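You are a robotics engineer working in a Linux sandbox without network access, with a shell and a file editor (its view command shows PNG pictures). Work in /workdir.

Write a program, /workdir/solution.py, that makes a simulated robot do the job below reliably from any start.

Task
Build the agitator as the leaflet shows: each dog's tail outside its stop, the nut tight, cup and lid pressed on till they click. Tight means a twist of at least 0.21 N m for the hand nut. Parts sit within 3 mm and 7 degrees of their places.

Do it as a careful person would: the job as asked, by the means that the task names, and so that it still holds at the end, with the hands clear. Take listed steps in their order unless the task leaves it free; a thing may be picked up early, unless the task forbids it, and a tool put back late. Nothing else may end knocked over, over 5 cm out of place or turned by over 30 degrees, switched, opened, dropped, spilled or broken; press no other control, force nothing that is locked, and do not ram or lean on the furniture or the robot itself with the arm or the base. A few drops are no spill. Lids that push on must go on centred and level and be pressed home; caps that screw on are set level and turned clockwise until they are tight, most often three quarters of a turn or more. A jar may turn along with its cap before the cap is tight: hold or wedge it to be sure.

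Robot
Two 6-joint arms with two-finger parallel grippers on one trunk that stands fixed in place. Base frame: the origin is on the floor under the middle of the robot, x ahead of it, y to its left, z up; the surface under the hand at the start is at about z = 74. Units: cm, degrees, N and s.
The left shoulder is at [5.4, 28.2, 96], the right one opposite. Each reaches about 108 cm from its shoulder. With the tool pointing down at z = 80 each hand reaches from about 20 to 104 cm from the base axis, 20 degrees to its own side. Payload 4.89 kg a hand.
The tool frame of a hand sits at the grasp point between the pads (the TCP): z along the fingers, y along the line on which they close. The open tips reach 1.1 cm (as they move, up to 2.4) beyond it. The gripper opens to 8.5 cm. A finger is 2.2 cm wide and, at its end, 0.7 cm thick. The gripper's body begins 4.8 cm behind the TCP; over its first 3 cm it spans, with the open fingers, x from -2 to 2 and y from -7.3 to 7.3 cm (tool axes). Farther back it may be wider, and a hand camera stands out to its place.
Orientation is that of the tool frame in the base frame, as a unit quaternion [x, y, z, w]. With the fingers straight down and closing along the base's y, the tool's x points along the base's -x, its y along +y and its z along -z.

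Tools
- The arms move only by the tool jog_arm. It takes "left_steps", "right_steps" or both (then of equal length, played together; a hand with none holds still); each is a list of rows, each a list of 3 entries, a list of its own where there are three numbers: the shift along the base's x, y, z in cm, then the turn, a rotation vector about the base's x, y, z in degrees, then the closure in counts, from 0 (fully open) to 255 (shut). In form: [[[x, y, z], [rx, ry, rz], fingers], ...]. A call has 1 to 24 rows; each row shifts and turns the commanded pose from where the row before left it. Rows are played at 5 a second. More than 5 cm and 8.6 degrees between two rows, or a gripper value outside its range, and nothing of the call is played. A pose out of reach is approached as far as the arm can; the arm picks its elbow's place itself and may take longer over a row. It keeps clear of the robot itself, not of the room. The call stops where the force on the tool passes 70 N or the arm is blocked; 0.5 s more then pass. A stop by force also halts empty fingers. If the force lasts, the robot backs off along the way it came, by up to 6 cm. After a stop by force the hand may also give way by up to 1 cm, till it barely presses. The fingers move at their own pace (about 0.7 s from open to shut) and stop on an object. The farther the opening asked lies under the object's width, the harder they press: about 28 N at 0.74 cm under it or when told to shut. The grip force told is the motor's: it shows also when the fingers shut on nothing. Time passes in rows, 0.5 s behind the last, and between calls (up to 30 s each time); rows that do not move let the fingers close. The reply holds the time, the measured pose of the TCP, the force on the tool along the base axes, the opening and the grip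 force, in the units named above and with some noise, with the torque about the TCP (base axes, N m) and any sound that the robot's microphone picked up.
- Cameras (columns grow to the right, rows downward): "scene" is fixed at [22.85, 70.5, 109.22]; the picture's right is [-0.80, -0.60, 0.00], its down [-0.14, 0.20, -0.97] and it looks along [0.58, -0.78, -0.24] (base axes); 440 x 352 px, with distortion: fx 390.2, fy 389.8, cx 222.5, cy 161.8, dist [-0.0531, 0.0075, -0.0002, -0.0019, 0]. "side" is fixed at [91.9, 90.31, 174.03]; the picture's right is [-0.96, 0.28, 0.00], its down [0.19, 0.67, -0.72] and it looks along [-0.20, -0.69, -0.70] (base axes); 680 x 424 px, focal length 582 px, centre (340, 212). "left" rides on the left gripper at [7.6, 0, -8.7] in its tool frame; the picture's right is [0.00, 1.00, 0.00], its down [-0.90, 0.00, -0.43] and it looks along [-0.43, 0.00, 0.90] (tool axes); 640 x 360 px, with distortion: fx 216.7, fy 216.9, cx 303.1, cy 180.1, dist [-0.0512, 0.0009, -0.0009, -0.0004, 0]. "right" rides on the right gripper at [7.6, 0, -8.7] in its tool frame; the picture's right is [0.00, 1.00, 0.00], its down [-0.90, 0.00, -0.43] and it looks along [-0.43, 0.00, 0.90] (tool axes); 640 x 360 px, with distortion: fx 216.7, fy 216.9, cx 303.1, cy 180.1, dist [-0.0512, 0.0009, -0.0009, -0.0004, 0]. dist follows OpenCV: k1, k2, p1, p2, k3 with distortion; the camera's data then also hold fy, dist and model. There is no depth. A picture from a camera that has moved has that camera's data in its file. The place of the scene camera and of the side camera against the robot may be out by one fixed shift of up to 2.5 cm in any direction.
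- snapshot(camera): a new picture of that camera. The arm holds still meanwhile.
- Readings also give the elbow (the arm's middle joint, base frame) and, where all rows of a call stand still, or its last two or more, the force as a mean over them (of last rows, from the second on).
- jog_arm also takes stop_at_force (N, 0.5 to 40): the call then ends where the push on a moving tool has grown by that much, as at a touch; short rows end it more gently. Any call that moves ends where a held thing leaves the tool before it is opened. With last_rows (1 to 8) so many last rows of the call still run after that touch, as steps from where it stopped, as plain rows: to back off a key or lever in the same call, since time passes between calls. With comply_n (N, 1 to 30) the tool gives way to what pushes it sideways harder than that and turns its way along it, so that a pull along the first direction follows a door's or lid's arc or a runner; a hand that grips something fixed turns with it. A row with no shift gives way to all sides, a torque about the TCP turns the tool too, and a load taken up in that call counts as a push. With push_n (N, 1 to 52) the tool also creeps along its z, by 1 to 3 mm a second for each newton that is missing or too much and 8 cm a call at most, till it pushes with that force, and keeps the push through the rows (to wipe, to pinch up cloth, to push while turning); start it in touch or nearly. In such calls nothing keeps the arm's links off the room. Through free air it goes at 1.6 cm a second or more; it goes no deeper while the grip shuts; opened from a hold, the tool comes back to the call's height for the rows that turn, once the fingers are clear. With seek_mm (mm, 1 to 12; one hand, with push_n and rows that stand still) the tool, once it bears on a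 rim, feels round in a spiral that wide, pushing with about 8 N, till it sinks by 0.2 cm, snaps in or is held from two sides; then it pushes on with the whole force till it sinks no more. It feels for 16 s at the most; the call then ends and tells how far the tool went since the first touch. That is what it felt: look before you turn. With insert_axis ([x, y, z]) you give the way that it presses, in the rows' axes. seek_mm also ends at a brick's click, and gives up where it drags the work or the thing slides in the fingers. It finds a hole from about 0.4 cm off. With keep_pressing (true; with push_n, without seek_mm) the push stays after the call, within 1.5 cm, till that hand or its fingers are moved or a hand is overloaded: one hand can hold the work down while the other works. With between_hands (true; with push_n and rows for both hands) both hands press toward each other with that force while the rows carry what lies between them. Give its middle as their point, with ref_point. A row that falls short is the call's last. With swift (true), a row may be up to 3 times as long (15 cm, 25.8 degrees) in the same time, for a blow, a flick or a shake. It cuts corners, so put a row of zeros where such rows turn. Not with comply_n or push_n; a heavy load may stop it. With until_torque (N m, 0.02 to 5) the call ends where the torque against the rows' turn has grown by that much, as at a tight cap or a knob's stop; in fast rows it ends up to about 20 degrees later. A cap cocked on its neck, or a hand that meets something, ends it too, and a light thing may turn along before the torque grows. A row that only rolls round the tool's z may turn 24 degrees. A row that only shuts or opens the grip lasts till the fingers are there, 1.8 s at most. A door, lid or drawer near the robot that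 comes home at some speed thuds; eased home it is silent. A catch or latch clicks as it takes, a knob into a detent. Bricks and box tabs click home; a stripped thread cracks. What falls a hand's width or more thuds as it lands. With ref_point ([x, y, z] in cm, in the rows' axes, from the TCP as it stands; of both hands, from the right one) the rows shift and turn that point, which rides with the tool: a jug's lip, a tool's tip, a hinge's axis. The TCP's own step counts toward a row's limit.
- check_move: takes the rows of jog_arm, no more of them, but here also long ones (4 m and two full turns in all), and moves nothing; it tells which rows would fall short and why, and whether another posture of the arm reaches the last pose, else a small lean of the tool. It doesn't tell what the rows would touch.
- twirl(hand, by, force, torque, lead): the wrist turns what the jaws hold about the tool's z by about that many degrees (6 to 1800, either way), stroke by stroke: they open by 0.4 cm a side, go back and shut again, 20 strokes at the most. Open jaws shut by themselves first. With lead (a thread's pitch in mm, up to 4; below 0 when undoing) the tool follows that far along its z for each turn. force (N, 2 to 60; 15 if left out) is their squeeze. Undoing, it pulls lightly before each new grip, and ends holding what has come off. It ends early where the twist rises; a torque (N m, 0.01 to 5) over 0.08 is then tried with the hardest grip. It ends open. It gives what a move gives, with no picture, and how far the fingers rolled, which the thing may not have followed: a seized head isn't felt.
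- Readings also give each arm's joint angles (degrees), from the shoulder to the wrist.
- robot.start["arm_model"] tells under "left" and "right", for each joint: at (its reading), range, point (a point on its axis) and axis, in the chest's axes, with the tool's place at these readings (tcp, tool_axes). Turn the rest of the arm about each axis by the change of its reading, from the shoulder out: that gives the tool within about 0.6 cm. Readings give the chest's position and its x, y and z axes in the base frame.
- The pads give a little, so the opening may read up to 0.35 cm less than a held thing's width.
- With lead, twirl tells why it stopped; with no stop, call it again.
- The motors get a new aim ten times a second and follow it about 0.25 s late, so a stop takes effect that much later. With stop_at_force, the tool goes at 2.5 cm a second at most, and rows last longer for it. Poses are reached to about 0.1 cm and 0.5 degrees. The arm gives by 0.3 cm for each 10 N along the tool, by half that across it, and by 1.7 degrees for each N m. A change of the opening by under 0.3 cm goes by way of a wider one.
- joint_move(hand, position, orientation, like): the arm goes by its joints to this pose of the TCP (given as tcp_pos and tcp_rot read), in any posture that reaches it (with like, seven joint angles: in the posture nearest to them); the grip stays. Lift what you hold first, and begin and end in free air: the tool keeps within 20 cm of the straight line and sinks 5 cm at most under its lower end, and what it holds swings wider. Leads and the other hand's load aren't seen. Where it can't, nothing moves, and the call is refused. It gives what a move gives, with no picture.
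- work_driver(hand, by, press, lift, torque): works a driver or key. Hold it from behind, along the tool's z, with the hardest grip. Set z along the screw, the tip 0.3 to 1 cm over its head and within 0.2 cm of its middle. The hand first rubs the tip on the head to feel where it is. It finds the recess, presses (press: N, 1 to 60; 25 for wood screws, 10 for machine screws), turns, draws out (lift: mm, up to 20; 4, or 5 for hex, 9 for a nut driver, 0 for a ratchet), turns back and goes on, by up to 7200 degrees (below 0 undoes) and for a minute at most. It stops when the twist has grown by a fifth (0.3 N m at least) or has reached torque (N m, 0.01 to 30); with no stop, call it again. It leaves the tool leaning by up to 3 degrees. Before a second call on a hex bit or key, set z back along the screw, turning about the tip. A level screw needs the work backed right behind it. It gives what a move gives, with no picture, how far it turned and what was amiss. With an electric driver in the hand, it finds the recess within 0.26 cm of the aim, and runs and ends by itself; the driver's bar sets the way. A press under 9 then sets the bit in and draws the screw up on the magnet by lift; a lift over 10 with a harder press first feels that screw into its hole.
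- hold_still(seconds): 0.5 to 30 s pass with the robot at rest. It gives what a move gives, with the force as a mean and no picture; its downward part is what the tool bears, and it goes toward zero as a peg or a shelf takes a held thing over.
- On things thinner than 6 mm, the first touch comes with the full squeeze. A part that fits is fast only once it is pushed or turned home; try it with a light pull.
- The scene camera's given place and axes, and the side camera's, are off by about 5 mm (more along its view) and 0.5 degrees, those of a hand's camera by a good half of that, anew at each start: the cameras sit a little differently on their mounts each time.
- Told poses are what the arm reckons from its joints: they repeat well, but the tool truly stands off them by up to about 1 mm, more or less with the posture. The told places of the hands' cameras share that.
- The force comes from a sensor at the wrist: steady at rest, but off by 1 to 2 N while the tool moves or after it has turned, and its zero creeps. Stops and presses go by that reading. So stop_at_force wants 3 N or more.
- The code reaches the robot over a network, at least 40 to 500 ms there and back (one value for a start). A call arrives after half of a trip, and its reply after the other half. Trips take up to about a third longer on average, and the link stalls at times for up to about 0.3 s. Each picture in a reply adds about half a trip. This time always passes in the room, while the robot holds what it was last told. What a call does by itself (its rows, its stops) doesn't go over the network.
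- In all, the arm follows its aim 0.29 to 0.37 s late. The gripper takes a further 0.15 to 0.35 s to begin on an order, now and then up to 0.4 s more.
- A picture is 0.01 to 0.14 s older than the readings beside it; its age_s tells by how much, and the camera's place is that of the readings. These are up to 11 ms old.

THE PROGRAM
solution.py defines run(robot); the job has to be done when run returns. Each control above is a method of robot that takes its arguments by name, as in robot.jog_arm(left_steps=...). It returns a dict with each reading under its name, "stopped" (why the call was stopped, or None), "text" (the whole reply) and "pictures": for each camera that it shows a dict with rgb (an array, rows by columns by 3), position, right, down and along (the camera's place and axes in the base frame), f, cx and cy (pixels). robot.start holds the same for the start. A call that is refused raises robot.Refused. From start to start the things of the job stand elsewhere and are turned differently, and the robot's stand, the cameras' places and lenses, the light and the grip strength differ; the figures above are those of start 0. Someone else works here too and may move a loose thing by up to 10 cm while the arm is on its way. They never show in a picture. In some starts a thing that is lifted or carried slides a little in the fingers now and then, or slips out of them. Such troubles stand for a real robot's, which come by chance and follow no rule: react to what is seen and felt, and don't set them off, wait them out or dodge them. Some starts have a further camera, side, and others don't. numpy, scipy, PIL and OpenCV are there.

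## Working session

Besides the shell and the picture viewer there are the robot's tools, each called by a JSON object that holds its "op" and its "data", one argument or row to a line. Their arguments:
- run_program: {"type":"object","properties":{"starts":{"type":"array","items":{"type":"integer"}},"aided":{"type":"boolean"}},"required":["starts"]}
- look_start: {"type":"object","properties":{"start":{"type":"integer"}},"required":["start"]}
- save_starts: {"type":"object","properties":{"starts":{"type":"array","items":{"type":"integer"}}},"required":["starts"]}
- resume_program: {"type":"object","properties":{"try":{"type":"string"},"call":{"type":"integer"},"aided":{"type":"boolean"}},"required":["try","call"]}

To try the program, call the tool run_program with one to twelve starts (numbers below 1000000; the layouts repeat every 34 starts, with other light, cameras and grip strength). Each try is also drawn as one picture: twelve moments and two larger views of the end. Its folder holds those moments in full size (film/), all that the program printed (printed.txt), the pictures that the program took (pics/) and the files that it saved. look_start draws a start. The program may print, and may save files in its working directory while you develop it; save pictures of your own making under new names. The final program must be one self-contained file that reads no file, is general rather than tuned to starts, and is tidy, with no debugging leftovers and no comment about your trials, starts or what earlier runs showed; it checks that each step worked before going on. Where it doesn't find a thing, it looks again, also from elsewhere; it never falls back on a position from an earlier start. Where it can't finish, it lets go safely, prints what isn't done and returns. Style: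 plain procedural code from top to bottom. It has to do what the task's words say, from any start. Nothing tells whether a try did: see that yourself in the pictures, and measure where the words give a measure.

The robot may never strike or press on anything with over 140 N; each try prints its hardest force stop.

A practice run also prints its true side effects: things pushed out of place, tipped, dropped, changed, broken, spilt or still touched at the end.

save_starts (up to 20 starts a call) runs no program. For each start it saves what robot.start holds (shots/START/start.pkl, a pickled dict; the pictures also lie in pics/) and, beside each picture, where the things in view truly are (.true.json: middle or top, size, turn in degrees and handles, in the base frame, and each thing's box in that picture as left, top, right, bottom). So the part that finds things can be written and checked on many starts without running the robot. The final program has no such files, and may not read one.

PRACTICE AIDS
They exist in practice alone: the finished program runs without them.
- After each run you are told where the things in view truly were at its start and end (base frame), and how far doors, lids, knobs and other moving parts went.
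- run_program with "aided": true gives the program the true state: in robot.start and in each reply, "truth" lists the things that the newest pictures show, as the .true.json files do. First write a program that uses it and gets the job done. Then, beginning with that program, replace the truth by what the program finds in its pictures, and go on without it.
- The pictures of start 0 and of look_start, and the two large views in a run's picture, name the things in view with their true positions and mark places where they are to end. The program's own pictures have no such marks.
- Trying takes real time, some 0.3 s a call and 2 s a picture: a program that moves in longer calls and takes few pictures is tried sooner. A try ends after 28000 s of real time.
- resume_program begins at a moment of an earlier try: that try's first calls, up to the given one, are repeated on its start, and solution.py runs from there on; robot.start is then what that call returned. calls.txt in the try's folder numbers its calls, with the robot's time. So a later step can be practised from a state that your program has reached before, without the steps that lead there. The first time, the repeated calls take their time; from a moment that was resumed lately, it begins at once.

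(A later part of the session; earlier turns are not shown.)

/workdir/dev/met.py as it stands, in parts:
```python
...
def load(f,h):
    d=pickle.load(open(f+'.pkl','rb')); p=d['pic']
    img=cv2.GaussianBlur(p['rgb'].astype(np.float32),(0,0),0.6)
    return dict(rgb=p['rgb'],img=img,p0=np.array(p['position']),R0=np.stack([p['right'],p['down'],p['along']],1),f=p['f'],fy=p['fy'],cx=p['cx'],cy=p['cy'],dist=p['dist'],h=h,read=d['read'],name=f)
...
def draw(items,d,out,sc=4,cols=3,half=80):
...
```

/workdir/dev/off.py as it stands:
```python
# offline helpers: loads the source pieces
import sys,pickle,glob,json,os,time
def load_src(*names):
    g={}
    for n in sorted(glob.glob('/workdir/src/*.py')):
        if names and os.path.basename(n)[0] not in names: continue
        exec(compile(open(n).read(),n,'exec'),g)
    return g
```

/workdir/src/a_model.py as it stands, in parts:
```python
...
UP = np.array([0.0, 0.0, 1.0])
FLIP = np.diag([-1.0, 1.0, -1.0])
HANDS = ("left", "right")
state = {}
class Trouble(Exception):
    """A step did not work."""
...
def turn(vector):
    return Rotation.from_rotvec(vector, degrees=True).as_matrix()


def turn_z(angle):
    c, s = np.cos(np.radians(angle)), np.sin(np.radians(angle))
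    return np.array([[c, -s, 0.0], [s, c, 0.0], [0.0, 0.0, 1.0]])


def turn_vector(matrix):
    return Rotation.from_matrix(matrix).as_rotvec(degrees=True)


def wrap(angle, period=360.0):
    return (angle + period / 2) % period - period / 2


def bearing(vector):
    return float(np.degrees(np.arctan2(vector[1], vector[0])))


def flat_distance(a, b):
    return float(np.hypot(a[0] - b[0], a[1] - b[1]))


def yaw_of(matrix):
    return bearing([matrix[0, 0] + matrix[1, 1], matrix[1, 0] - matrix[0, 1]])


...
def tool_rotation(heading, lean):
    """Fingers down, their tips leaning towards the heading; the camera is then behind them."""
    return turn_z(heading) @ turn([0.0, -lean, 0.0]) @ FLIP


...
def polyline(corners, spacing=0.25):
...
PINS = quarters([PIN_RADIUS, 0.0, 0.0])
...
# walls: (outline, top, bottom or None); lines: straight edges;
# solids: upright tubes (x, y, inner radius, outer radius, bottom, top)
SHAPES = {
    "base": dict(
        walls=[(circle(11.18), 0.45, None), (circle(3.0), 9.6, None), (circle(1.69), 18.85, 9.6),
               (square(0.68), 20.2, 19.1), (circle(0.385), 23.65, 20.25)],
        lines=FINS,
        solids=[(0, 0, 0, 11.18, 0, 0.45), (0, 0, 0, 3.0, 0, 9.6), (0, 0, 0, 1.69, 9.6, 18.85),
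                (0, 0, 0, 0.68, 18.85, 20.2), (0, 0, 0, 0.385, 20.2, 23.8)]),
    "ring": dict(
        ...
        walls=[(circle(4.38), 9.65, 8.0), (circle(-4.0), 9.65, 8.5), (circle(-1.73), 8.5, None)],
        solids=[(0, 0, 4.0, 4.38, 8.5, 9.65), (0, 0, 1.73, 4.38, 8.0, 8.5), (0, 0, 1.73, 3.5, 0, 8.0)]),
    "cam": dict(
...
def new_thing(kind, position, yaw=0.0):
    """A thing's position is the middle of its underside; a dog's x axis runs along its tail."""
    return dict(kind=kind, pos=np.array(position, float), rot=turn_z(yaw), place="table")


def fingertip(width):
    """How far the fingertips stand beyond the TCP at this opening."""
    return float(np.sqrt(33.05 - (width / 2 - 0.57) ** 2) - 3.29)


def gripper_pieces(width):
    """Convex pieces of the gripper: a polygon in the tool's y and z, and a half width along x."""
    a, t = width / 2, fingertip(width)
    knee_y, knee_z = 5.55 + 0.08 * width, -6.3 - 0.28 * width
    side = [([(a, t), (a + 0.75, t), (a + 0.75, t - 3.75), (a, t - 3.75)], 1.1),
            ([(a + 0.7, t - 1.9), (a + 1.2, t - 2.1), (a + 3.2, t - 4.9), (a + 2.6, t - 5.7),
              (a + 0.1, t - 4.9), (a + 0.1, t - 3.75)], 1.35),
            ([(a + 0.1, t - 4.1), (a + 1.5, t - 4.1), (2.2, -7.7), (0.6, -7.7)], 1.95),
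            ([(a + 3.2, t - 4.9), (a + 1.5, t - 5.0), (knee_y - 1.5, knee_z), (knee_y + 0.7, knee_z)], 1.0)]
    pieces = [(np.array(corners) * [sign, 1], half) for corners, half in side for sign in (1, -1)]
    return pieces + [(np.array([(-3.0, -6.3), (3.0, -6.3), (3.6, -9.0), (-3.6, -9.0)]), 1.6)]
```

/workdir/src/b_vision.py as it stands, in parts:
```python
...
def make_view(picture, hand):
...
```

View /workdir/m.png

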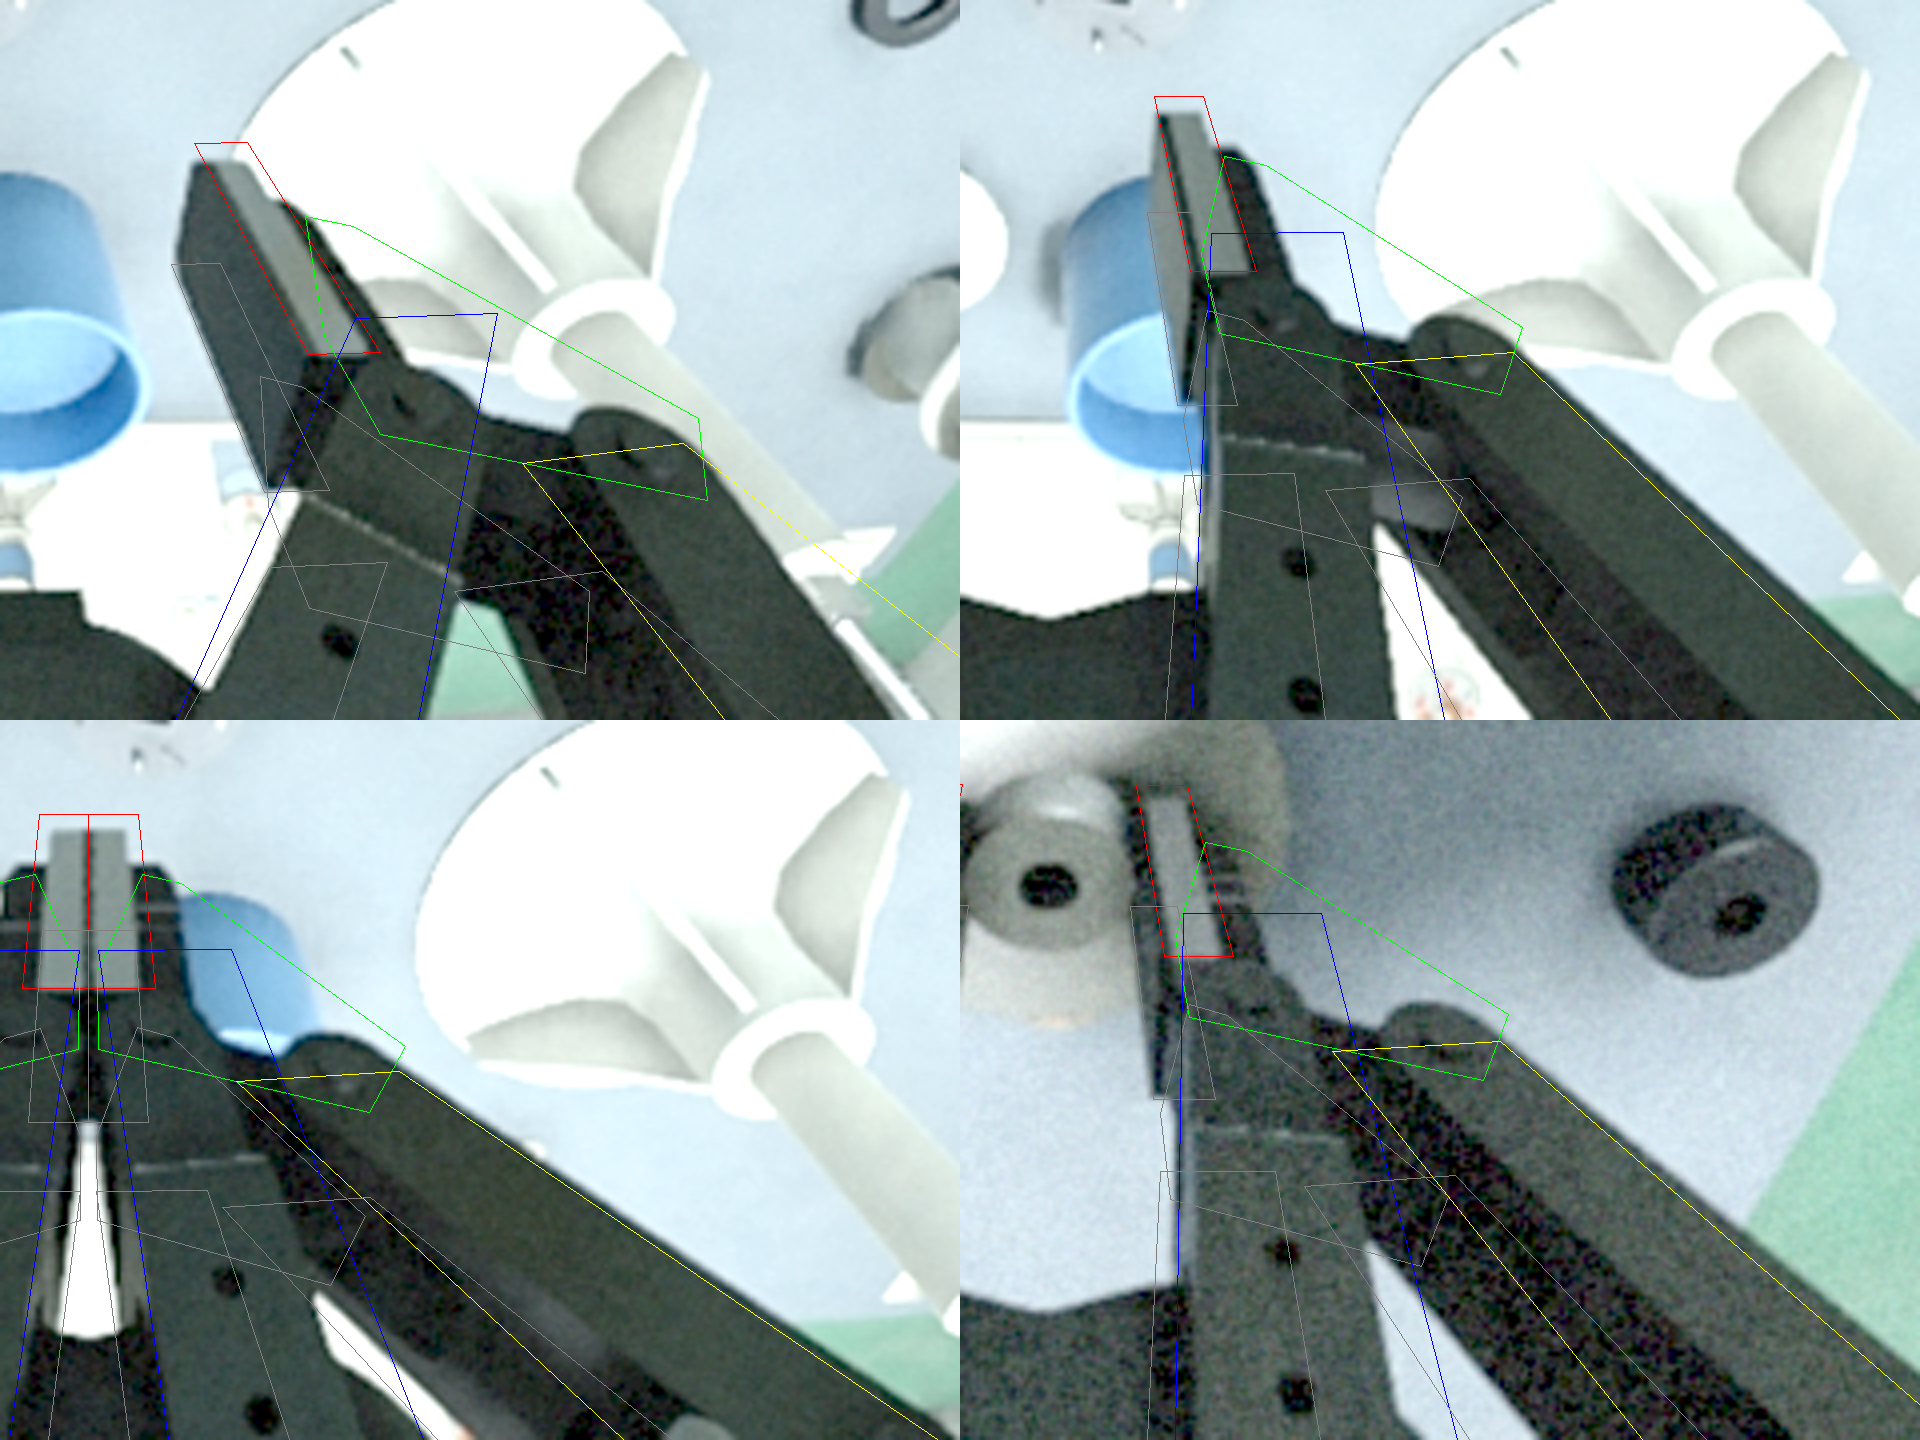

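```bash
cd /workdir && python - <<'EOF'
s=open('src/a_model.py').read()
i=s.index('    knee_y, knee_z'); 
s=s[:i]+'''    knee_y, knee_z = 6.3 + 0.07 * width, -6.3 - 0.28 * width
    side = [([(a, t), (a + 0.72, t), (a + 0.72, t - 3.75), (a, t - 3.75)], 1.1),
            ([(a + 0.7, t - 1.5), (a + 1.15, t - 1.5), (a + 1.4, t - 4.2), (a + 0.7, t - 4.2)], 1.3),
            ([(a + 0.1, t - 3.9), (a + 1.3, t - 4.0), (a + 3.1, t - 4.7), (a + 3.1, t - 5.4), (a + 0.1, t - 5.0)], 1.2),
            ([(a + 0.1, t - 4.9), (a + 1.3, t - 4.9), (2.0, -7.7), (0.7, -7.7)], 1.95),
            ([(a + 3.1, t - 4.9), (a + 1.5, t - 5.0), (knee_y - 2.2, knee_z), (knee_y, knee_z)], 1.0)]
    pieces = [(np.array(corners) * [sign, 1], half) for corners, half in side for sign in (1, -1)]
    return pieces + [(np.array([(-3.0, -5.9), (3.0, -5.9), (3.6, -8.0), (-3.6, -8.0)]), 3.2)]
'''
s=s.replace('''                (0, 0, 0, 0.68, 18.85, 20.2), (0, 0, 0, 0.385, 20.2, 23.8)]),''','''                (0, 0, 0, 0.68, 18.85, 20.2), (0, 0, 0, 0.385, 20.2, 23.8)],
        bulk=[(0, 0, 0, r, 0, top) for r, top in ((11.2, 3.5), (9.5, 5.0), (7.5, 7.0), (5.0, 9.0), (1.69, 19.1))]),''')
s=s.replace('''(0, 0, 1.73, 3.5, 0, 8.0)]),''','''(0, 0, 1.73, 3.5, 0, 8.0)],
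        bulk=[(0, 0, 0, 4.55, 0, 8.0)]),''')
s=s.replace('''# solids: upright tubes (x, y, inner radius, outer radius, bottom, top)''','''# solids, and bulk that the camera can see past: upright tubes (x, y, inner radius, outer radius, bottom, top)''')
open('src/a_model.py','w').write(s)
EOF
cat > src/c_arm.py <<'EOF'


# ---------------------------------------------------------------- the arms

def read_arm(start, hand):
    """The lengths of an arm, from the robot's own model."""
    model, chest = start["arm_model"][hand], np.array(start["chest axes"])
    points = start["chest position"] + np.array(model["point"] + [model["tcp"]]) @ chest
    axes = np.array(model["axis"]) @ chest
    knuckle = (points[6] - points[5]) @ axes[5]
    wrist = points[5] + knuckle * axes[5]
    span = sum(np.linalg.norm(np.cross(points[b] - points[a], axes[1])) for a, b in ((1, 3), (3, 4)))
    return dict(root=points[0], span=span, offset=(wrist - points[0]) @ axes[1], knuckle=abs(knuckle),
                tool=np.linalg.norm(points[7] - wrist))


def posture(hand, position, rotation):
    """For a tool pose: the reach to spare (cm), the wrist's roll (degrees) and the wrist's joints."""
    arm = state["arms"][hand]
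    wrist = position - arm["tool"] * rotation[:, 2]
    distance = max(flat_distance(wrist, arm["root"]), 20.0)
    side = turn_z(bearing(wrist - arm["root"]) - np.degrees(np.arcsin(arm["offset"] / distance)))[:, 1]
    out = np.cross(rotation[:, 2], side)
    out /= np.linalg.norm(out)
    knuckle = wrist - arm["knuckle"] * out
    bend = knuckle - arm["offset"] * side
    roll = bearing([-out @ rotation[:, 0], -out @ rotation[:, 1]])
    return arm["span"] - np.linalg.norm(bend - arm["root"]), roll, np.array([wrist, knuckle, bend])


def spare_reach(hand, position, rotation):
    spare, roll, _ = posture(hand, position, rotation)
    return spare if abs(roll) < 160 else -1.0


def outward(hand, position):
    return bearing(position - state["arms"][hand]["root"])


def tool_pose(hand):
    reading = state["reading"]
    return np.array(reading[hand + "_tcp_pos"], float), Rotation.from_quat(reading[hand + "_tcp_rot"]).as_matrix()


def opening(hand):
    return state["reading"][hand + "_gripper_width"]


def order(name, **arguments):
    """Gives the robot an order and keeps its readings; a held part rides with the tool."""
    reply = getattr(state["robot"], name)(**arguments)
    if "left_tcp_pos" in reply:
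        state["reading"] = reply
    if state["held"]:
        hand, part, offset, rotation = state["held"]
        position, axes = tool_pose(hand)
        part["pos"], part["rot"] = position + axes @ offset, axes @ rotation
    return reply


def note_held(hand, part):
    position, axes = tool_pose(hand)
    state["held"] = (hand, part, (part["pos"] - position) @ axes, axes.T @ part["rot"])
    part["place"] = "hand"


def look(hand):
    return make_view(order("snapshot", camera=hand)["pictures"][hand], hand)


def play(hand, steps, **options):
    """Plays steps (shift, turn); returns why they were stopped, or None."""
    rows = [[np.round(shift, 4).tolist(), np.round(spin, 4).tolist(), state["closure"][hand]] for shift, spin in steps]
    for first in range(0, len(rows), 24):
        stopped = order("jog_arm", **{hand + "_steps": rows[first:first + 24]}, **options)["stopped"]
        if stopped:
            return stopped
    return None


def move(hand, poses, stride=4.0, **options):
    """Goes through the poses in straight lines, turning the way that the wrist's range allows."""
    def heading_and_tilt(position, rotation):
        heading = outward(hand, position) + wrap(yaw_of(rotation @ FLIP) - outward(hand, position))
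        return heading, turn_z(-heading) @ rotation @ FLIP

    steps = []
    for (p0, r0), (p1, r1) in zip([tool_pose(hand)] + poses, poses):
        (h0, t0), (h1, t1) = heading_and_tilt(p0, r0), heading_and_tilt(p1, r1)
        tilt = turn_vector(t0.T @ t1)
        count = int(max(np.linalg.norm(p1 - p0) / stride, (abs(h1 - h0) + np.linalg.norm(tilt)) / 8.2)) + 1
        rotations = [turn_z(h0 + s * (h1 - h0)) @ t0 @ turn(s * tilt) for s in np.linspace(0, 1, count + 1)]
        steps += [((p1 - p0) / count, turn_vector(b @ a.T)) for a, b in zip(rotations, rotations[1:])]
    return play(hand, steps, **options)


def move_freely(hand, poses, stride=4.0):
    stopped = move(hand, poses, stride)
    if stopped:
        raise Trouble(stopped)


def shift(hand, vector, stride=4.0, **options):
    count = int(np.linalg.norm(vector) / stride) + 1
    return play(hand, [(np.array(vector) / count, np.zeros(3))] * count, **options)


def settle(hand, position, rotation, tolerance=0.04, tries=4):
    """Moves until the readings agree with the pose; the arm itself stops a little off."""
    for attempt in range(tries):
        now, axes = tool_pose(hand)
        if flat_distance(now, position) < tolerance and abs(now[2] - position[2]) < 0.15 \
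                and np.linalg.norm(turn_vector(rotation @ axes.T)) < 0.8:
            return
        gain = 0.7 if attempt else 1.0
        move_freely(hand, [(now + gain * (position - now), turn(gain * turn_vector(rotation @ axes.T)) @ axes)], 2.0)


def set_opening(hand, width):
    state["closure"][hand] = int(np.clip(round((8.52 - width) / 0.0335), 0, 255))
    play(hand, [(np.zeros(3), np.zeros(3))] * 2)


def travel_height(rotation):
    """The TCP's height at which the fingers and what they hold pass over everything."""
    top = max([state["board"] + 24.5] + [t["pos"][2] + 10.5 for t in state["things"]
                                         if t["kind"] == "cup" and t["place"] == "built"])
    hang = 3.0 if not state["held"] else max(3.0, -(rotation @ state["held"][2])[2])
    return top + 1.0 + hang


def travel(hand, position, rotation):
    """Goes up, across and down to a pose, after the other hand has made room."""
    other = HANDS[hand == "left"]
    if state["busy"] == other:
        park(other)
    state["busy"] = hand
    now, axes = tool_pose(hand)
    height = max(travel_height(rotation), travel_height(axes))
    poses = [(np.array([*now[:2], height]), axes)] if now[2] < height - 0.5 else []
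    if position[2] < height - 0.5:
        poses.append((np.array([*position[:2], height]), rotation))
    move_freely(hand, poses + [(position, rotation)])


def park(hand):
    """Lifts a hand and takes it aside, away from the base."""
    state["busy"] = hand
    aside = outward(hand, state["middle"]) + (30 if hand == "left" else -30)
    position = state["arms"][hand]["root"] + 54 * turn_z(aside)[:, 0]
    position[2] = state["board"] + 36
    travel(hand, position, tool_rotation(aside, 0))
    state["busy"] = None


# ---------------------------------------------------------------- room for the gripper

def gripper_balls(width):
    """Balls (x, y, z, radius) in the tool's frame that stand for the gripper and its camera."""
    key = round(width, 1)
    if key not in state["balls"]:
        balls = [(7.6, y, -8.9, 2.0) for y in (-0.6, 0.6)] + [(5.0, 0, -10.0, 1.8), (0, 0, -11, 4.2), (0, 0, -16, 4.5)]
        balls += [(-4.0, y, z, 1.5) for y in (-1, 1) for z in (-7.3, -9.7)]
        for corners, half in gripper_pieces(key):
            outline = polyline(np.vstack([corners, corners[:1]]), 0.7)[0]
            balls += [(x, y, z, 0) for y, z in np.unique(outline, axis=0) for x in np.linspace(-half, half, int(half * 2) + 3)]
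        state["balls"][key] = np.array(balls)
    return state["balls"][key]


def placed_balls(hand, position, rotation, width):
    balls = gripper_balls(width)
    centres = np.vstack([position + balls[:, :3] @ rotation.T, posture(hand, position, rotation)[2]])
    return centres, np.append(balls[:, 3], [6.5] * 3)


def clearance(hand, position, rotation, width, things):
    """The least gap between the hand, come down from above to this pose, and the things."""
    centres, radii = placed_balls(hand, position, rotation, width)
    least = (centres[:, 2] - radii)[radii > 0].min() - state["board"] - 0.5
    for thing in things:
        if flat_distance(thing["pos"], position) > (60 if thing["kind"] in ("base", "leaflet") else 20):
            continue
        x, y, z = ((centres - thing["pos"]) @ thing["rot"]).T
        if thing["kind"] == "leaflet":
            slope = (abs(x - 9.65) - 9.65) * 0.94 + z * 0.342
            least = min(least, (np.maximum.reduce([slope, abs(y) - 21, z - 26.5]) - radii).min())
        for cx, cy, inner, outer, _, top in SHAPES[thing["kind"]]["solids"] + SHAPES[thing["kind"]].get("bulk", []):
            radial = np.hypot(x - cx, y - cy)
            beside = np.maximum(radial - outer, inner - radial) if inner else radial - outer
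            least = min(least, (np.maximum(beside, z - top) - radii).min())
    return least
EOF
cat > src/d_plan.py <<'EOF'


# ---------------------------------------------------------------- choosing a grasp

# low: height of the pads' lowest corner on the part; gap: how much wider the fingers open for it;
# ways: (tool heading against the part's own, None for any; part's offset ahead and sideways; width)
GRIPS = {
    "ring": dict(low=0.12, gap=1.6, ways=[(None, 0, 0, 5.76)]),
    "auger": dict(low=8.65, gap=1.6, ways=[(None, 0, side * 4.15, 0.5) for side in (1, -1)]),
    "cam": dict(low=0.6, gap=0.6, ways=[(90 * k, 0, 0, 2.1) for k in range(4)]),
    "dog": dict(low=1.1, gap=1.2, ways=[(180 * k + off, 0, 0, 1.2) for k in (0, 1) for off in (0, -12, 12)]
                + [(90 * side, 0, side * 0.59, 2.38) for side in (1, -1)]),
    "disc": dict(low=1.12, gap=1.6, ways=[(None, 0, 0, 2.56)]),
    "nut": dict(low=0.15, gap=1.6, ways=[(None, 0, 0, 2.76)]),
    "cup": dict(low=6.2, gap=2.0, ways=[(None, 0, side * 4.53, 0.44) for side in (1, -1)]),
    "lid": dict(low=1.05, gap=1.6, ways=[(None, 0, 0, 2.6)]),
}
# heights over the board of each part's underside: where it first meets its seat, and where it ends
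ENTRY = dict(ring=19.1, auger=19.1, cam=20.25, dog=20.65, disc=23.8, nut=23.8, cup=20.15, lid=27.8)
SEAT = dict(ring=9.6, auger=10.45, cam=19.1, dog=19.5, disc=20.5, nut=22.7, cup=19.3, lid=27.3)
LEANS = (0, 5, 10, 15, 20, 25, 30, 35, 40, -10, -20, -30)
LET_GO = 0.55


def standing(kind=None, but=None):
    return [t for t in state["things"] if t["place"] in ("table", "built") and t is not but and kind in (None, t["kind"])]


def the(kind):
    return next(t for t in state["things"] if t["kind"] == kind)


def grasp_pose(kind, way, lean, spot, heading):
    """The tool's pose for holding a part that stands upright at a spot."""
    _, ahead, aside, width = way
    rotation = tool_rotation(heading, lean)
    across = np.clip(0.03 * lean, -0.8, 0.8)
    touch = spot + turn_z(heading) @ [-ahead, -aside, GRIPS[kind]["low"] + (1.1 - abs(across)) * np.sin(np.radians(abs(lean)))]
    return touch - rotation @ [across, 0, fingertip(width)], rotation


def pose_cost(hand, pose, rise, width, things, room):
    """How awkward a pose is that the hand comes down to from so much higher; None if it is impossible."""
    position, rotation = pose
    spare = min(spare_reach(hand, position + lift * UP, rotation) for lift in (0, rise))
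    if spare < 0.8:
        return None
    gap = clearance(hand, position, rotation, width, things) if things else room
    if gap < 0.25 * room:
        return None
    roll = abs(posture(hand, position, rotation)[1])
    return 4 * max(0, 5 - spare) + 40 * max(0, 1 - gap / room) + 0.03 * roll + 0.2 * max(0, roll - 130)


def best_heading(hand, kind, way, lean, spot, yaws, picking, things):
    """The least awkward heading, and its cost, for holding a part at a spot with one of these yaws."""
    grip = GRIPS[kind]
    headings = outward(hand, spot) + np.arange(-150, 151, 15) if way[0] is None else np.add(yaws, way[0])
    rise = state["board"] + (35.5 if kind == "lid" and the("cup")["place"] == "built" else 25.5) - spot[2]
    options = []
    for heading in headings:
        cost = pose_cost(hand, grasp_pose(kind, way, lean, spot, heading), max(rise, 1.0),
                         way[3] + (grip["gap"] if picking else LET_GO), things, 1.2 if picking else 0.3)
        if cost is not None:
            options.append((cost, heading))
    return min(options, default=None)


def plan_grasps(part, targets):
    """For each target (spot, yaws) the best way to take the part there, or None."""
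    kind, plans = part["kind"], [None] * len(targets)
    others = standing(but=part)
    for hand in HANDS:
        for way in GRIPS[kind]["ways"]:
            for lean in LEANS:
                effort = 0.3 * abs(lean) + 0.03 * max(0, abs(lean) - 20) ** 2 + (15 if kind == "dog" and way[2] else 0)
                effort += 0.3 * abs(wrap(way[0] or 0, 90))
                if all(plan and plan["cost"] < effort for plan in plans):
                    continue
                pick = best_heading(hand, kind, way, lean, part["pos"], [yaw_of(part["rot"])], True, others)
                for k, (spot, yaws) in enumerate(targets if pick else []):
                    put = best_heading(hand, kind, way, lean, spot, yaws, False, others)
                    if put and (not plans[k] or effort + pick[0] + put[0] < plans[k]["cost"]):
                        plans[k] = dict(cost=effort + pick[0] + put[0], hand=hand, way=way, lean=lean,
                                        pick=pick[1], put=put[1], target=k)
    return plans
EOF
cat > dev/t3.py <<'EOF'
import sys; sys.path.insert(0,'dev')
from off import *
G=load_src('a','b','c','d'); exec(open('dev/draw.py').read(),G); globals().update(G)
def setup(s):
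    st=pickle.load(open(f'shots/{s}/start.pkl','rb')); th={}
    for f in glob.glob(f'shots/{s}/pics/*.true.json'):
        for t in json.load(open(f))['things']: th[(t['name'],tuple(t['centre']))]=t
    state.update(things=[x for x in map(from_truth,th.values()) if x and x['kind']!='leaflet'],arms={h:read_arm(st,h) for h in HANDS},board=74.9,balls={},held=None)
    b=the('base'); y=yaw_of(b['rot'])+90
    state['things'].append(new_thing('leaflet',b['pos']+turn_z(y)@[15.5,-22.5,0],y)); return st
if __name__=='__main__':
  for s in range(34):
    st=setup(s); b=the('base'); y=yaw_of(b['rot']); t0=time.time(); out=f'{s:2d}'
    if s==0: print(state['arms'],[posture(h,np.array(st[h+'_tcp_pos']),Rotation.from_quat(st[h+'_tcp_rot']).as_matrix())[:2] for h in HANDS])
    def fmt(p): return '--------' if not p else f"{p['hand'][0]}{p['lean']:3d}c{p['cost']:3.0f}"
    for k in 'ring auger cam dog disc nut cup lid'.split():
        if k=='dog':
            dogs=standing('dog'); tg=[(b['pos']+b['rot']@p+SEAT[k]*UP,[y+90*i+67]) for i,p in enumerate(PINS)]
            P=[plan_grasps(d,tg) for d in dogs]
            import itertools
            best=min(itertools.permutations(range(4)),key=lambda q:sum(P[i][j]['cost'] if P[i][j] else 1000 for i,j in enumerate(q)))
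            out+=' dogs['+' '.join(fmt(P[i][j])+(f"w{P[i][j]['way'][0]}" if P[i][j] else '') for i,j in enumerate(best))+']'
            for i,j in enumerate(best): dogs[i].update(pos=tg[j][0],rot=turn_z(tg[j][1][0]),place='built')
            continue
        t=the(k); spot=b['pos']+(SEAT[k] if k!='ring' else 17)*UP
        p=plan_grasps(t,[(spot,[y+90*i for i in range(4)])])[0]; out+=f' {k}:'+fmt(p)
        t.update(pos=b['pos']+SEAT[k]*UP,rot=b['rot'],place='built')
    print(out,round(time.time()-t0,1),flush=True)
EOF
python dev/t3.py
```

```text
{'left': {'root': array([ 5.99, 42.  , 96.  ]), 'span': np.float64(81.69774263726919), 'offset': np.float64(-13.400604), 'knuckle': np.float64(10.007948999999993), 'tool': np.float64(24.20300272086749)}, 'right': {'root': array([  5.99, -42.  ,  96.  ]), 'span': np.float64(81.70522956875294), 'offset': np.float64(13.399221999999996), 'knuckle': np.float64(9.991683999999992), 'tool': np.float64(24.204080881251492)}} [(np.float64(23.836891926405876), 2.669102045325378), (np.float64(19.48942387090527), 8.246421548264335)]
 0 ring:r 15c  5 auger:l 25c  8 cam:r 15c  6 dogs[r 15c 43w90 r 15c 23w-90 r 20c 29w-90 r 10c 20w90] disc:l 20c  6 nut:l 20c  6 cup:r 15c  5 lid:r 20c  6 2.2
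 1 ring:l 15c  6 auger:l 25c  8 cam:r 20c  8 dogs[r 40c 58w12 r 20c 31w-90 l 15c 20w90 r 20c 25w90] disc:l 20c  6 nut:l 15c  6 cup:r 20c  6 lid:r 25c 11 2.0
 2 ring:l 15c  5 auger:l 20c  6 cam:r  0c  2 dogs[r  5c 19w-90 r 10c 20w-90 r  5c 20w90 r 15c 24w90] disc:l 15c  5 nut:l 15c  5 cup:r  0c  1 lid:r 10c  4 2.1
 3 ring:l 10c  3 auger:l 20c  6 cam:r 10c  5 dogs[r-20c 26w90 r 10c 20w90 r 15c 22w90 r 20c 26w-90] disc:l 15c  5 nut:l 10c  3 cup:r 15c  5 lid:r 20c  6 2.2
 4 ring:l 10c  3 auger:l 20c  6 cam:r 15c  6 dogs[r-10c 25w-90 l 15c 20w-90 r 10c 20w90 r 15c 22w-90] disc:l 10c  3 nut:l 10c  3 cup:r 15c  5 lid:r 20c  6 2.3
 5 ring:r 30c 12 auger:r 35c 17 cam:r  5c  4 dogs[r 15c 42w90 r  5c 19w90 r 10c 19w-90 r  5c 19w-90] disc:r  5c  2 nut:l 30c 13 cup:r  5c  3 lid:r 10c  5 2.6
 6 ring:r 15c  5 auger:l 30c 15 cam:r 15c  5 dogs[r-20c 27w-90 r 30c 42w192 r 15c 24w90 r 20c 32w-90] disc:l 25c 12 nut:l 25c 11 cup:r 20c  6 lid:r 25c  9 1.9
 7 ring:l 20c  6 auger:l 25c  8 cam:r 15c  6 dogs[r 15c 23w90 l 20c 25w-90 r 20c 25w90 r 20c 25w-90] disc:l 20c  6 nut:l 20c  6 cup:r 15c  6 lid:r 25c  9 1.9
 8 ring:l 30c 13 auger:l 35c 17 cam:r 15c  5 dogs[r 20c 35w-90 r 20c 38w90 r-20c 27w90 r 15c 21w90] disc:r 20c  6 nut:l 30c 12 cup:r 20c  6 lid:r 25c  9 2.0
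 9 ring:l 25c  9 auger:l 30c 12 cam:r 20c  8 dogs[r 20c 28w-90 r 20c 25w90 r 15c 24w90 r 40c 58w12] disc:l 25c  9 nut:l 25c  9 cup:r 20c  6 lid:r 25c  9 1.9
10 ring:l 15c  5 auger:l 30c 12 cam:r  5c  4 dogs[r 20c 25w-90 r  5c 19w90 r 30c 30w90 r-10c 27w90] disc:l 20c  6 nut:l 15c  5 cup:r 10c  3 lid:r 15c  6 2.0
11 ring:l  5c  2 auger:l 20c  6 cam:r  5c  3 dogs[l  5c 23w90 r 10c 49w90 r  0c 32w90 r-20c 27w90] disc:l 10c  3 nut:l  5c  3 cup:r  5c  3 lid:r 15c  5 2.0
12 ring:l  0c  0 auger:l 20c  6 cam:l 10c  4 dogs[r 15c 22w90 r-20c 40w-90 r 20c 36w-90 r 20c 24w-90] disc:l  5c  2 nut:l  0c  0 cup:r 15c  5 lid:r 25c  9 2.0
13 ring:l 10c  3 auger:l 20c  6 cam:r 15c  5 dogs[r  0c 56w-90 r 15c 21w90 l 15c 21w-90 r 20c 26w-90] disc:l 10c  3 nut:l 10c  3 cup:r 15c  5 lid:r 25c  9 2.2
14 ring:l 10c  3 auger:l 20c  6 cam:r 10c  4 dogs[r 20c 26w-90 r 10c 23w-90 r  5c 19w90 r  5c 19w90] disc:l 10c  3 nut:l 15c  6 cup:r 10c  3 lid:r 20c  6 2.3
15 ring:l 25c  9 auger:l 30c 12 cam:r 20c  7 dogs[r-20c 41w90 r 15c 22w90 r-20c 27w90 r 20c 29w90] disc:l 25c  9 nut:l 25c  9 cup:r 20c  6 lid:r 25c  9 2.1
16 ring:r  5c  2 auger:l 20c  6 cam:r  5c  2 dogs[r  5c 19w90 r  5c 24w90 r 10c 36w-90 r 15c 23w-90] disc:l 10c  3 nut:l 10c  3 cup:r  5c  3 lid:r 15c  5 2.5
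17 ring:r  0c  0 auger:l 20c  8 cam:r  0c  1 dogs[r  5c 21w-90 r  5c 35w90 r 10c 19w-90 r  5c 32w90] disc:l 15c  6 nut:l 15c  5 cup:r  0c  1 lid:r 10c  3 2.1
18 ring:l 20c  6 auger:l 25c  8 cam:l 20c  8 dogs[r 40c 67w12 l 35c 45w168 r 30c 29w90 r 30c 31w90] disc:l 20c  6 nut:l 20c  6 cup:r 30c 12 lid:r 35c 18 1.9
19 ring:l 15c  5 auger:l 30c 12 cam:l 25c 11 dogs[r 30c 31w90 r 30c 45w192 r 40c 68w12 r 25c 50w-90] disc:l 20c  6 nut:l 15c  6 cup:r 30c 12 lid:r 35c 18 1.6
20 ring:l  5c  2 auger:l 20c  6 cam:r 10c  4 dogs[r  5c 20w90 r 20c 23w-90 r 15c 26w90 r-10c 25w90] disc:l  5c  2 nut:l  5c  2 cup:r 10c  3 lid:r 20c  6 2.0
21 ring:l 20c  6 auger:l 25c  8 cam:r  0c  0 dogs[r  5c 20w90 r  5c 20w90 r 10c 43w-90 r  5c 20w-90] disc:l 20c  6 nut:r 15c  5 cup:r  0c  1 lid:r 15c  5 2.1
22 ring:r  0c  0 auger:l 30c 12 cam:r  0c  1 dogs[r  5c 19w90 r  5c 19w-90 r  5c 21w-90 r  5c 19w90] disc:l 20c  8 nut:l 20c  7 cup:r  0c  1 lid:r 10c  3 2.2
23 ring:l 15c  5 auger:l 20c  6 cam:l 15c  5 dogs[r 30c 35w90 r 25c 28w90 r 20c 39w-90 l 20c 22w-90] disc:l 15c  5 nut:l 30c 12 cup:r 25c  9 lid:r 30c 15 2.0
24 ring:r 20c  6 auger:l 35c 24 cam:r 20c  8 dogs[r 15c 22w90 r 20c 38w-90 r-20c 30w90 r 25c 26w90] disc:l 35c 18 nut:l 35c 18 cup:r 20c  6 lid:r 30c 12 2.3
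25 ring:l 20c  6 auger:l 25c  8 cam:r 15c  6 dogs[r 40c 58w12 l 15c 21w90 r 15c 22w90 r 20c 23w-90] disc:l 20c  6 nut:l 20c  6 cup:r 15c  5 lid:r 20c  7 2.2
26 ring:l 10c  4 auger:l 25c  8 cam:r 15c  5 dogs[r 15c 21w-90 r 20c 29w-90 r-10c 23w-90 r 10c 23w90] disc:l 15c  5 nut:l 10c  4 cup:r 15c  5 lid:r 20c  6 2.2
27 ring:l 20c  8 auger:l 25c 12 cam:r  0c  1 dogs[r  5c 20w90 r  5c 19w-90 r  5c 19w-90 r  5c 20w90] disc:r  0c  0 nut:r 20c  6 cup:r  0c  0 lid:r 10c  3 2.5
28 ring:l  0c  1 auger:l 20c  6 cam:l 10c  4 dogs[r 20c 25w90 r 20c 25w90 r 20c 32w-90 r 25c 51w-90] disc:l  0c  0 nut:l  0c  0 cup:r 20c  7 lid:r 30c 12 2.2
29 ring:l  5c  2 auger:l 20c  6 cam:r 20c  7 dogs[r 20c 38w-90 r 20c 23w90 r 20c 24w-90 r 15c 23w90] disc:l  5c  2 nut:l  5c  2 cup:r 20c  6 lid:r 25c  9 2.4
30 ring:l 10c  3 auger:l 25c  9 cam:r 10c  5 dogs[r-20c 32w90 r 10c 21w90 r 15c 22w-90 r 10c 21w90] disc:l 10c  4 nut:l 10c  3 cup:r 10c  5 lid:r 20c  6 2.4
31 ring:l 10c  3 auger:l 20c  7 cam:r 15c  5 dogs[r 20c 25w-90 r 15c 23w90 r 15c 42w90 l 15c 22w-90] disc:l 10c  3 nut:l 10c  3 cup:r 15c  5 lid:r 25c  9 2.1
32 ring:l  0c  1 auger:l-20c  6 cam:l  0c  0 dogs[l  5c 21w90 l  5c 20w90 l  5c 18w90 l  5c 20w-90] disc:l  0c  0 nut:l  0c  0 cup:l  0c  0 lid:l  5c  2 1.9
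33 ring:r 10c  4 auger:l 30c 13 cam:r 15c  5 dogs[r 20c 29w-90 r 20c 25w-90 r 10c 21w90 r 10c 37w12] disc:l 25c  9 nut:l 25c  9 cup:r 20c  6 lid:r 25c 11 2.3
```

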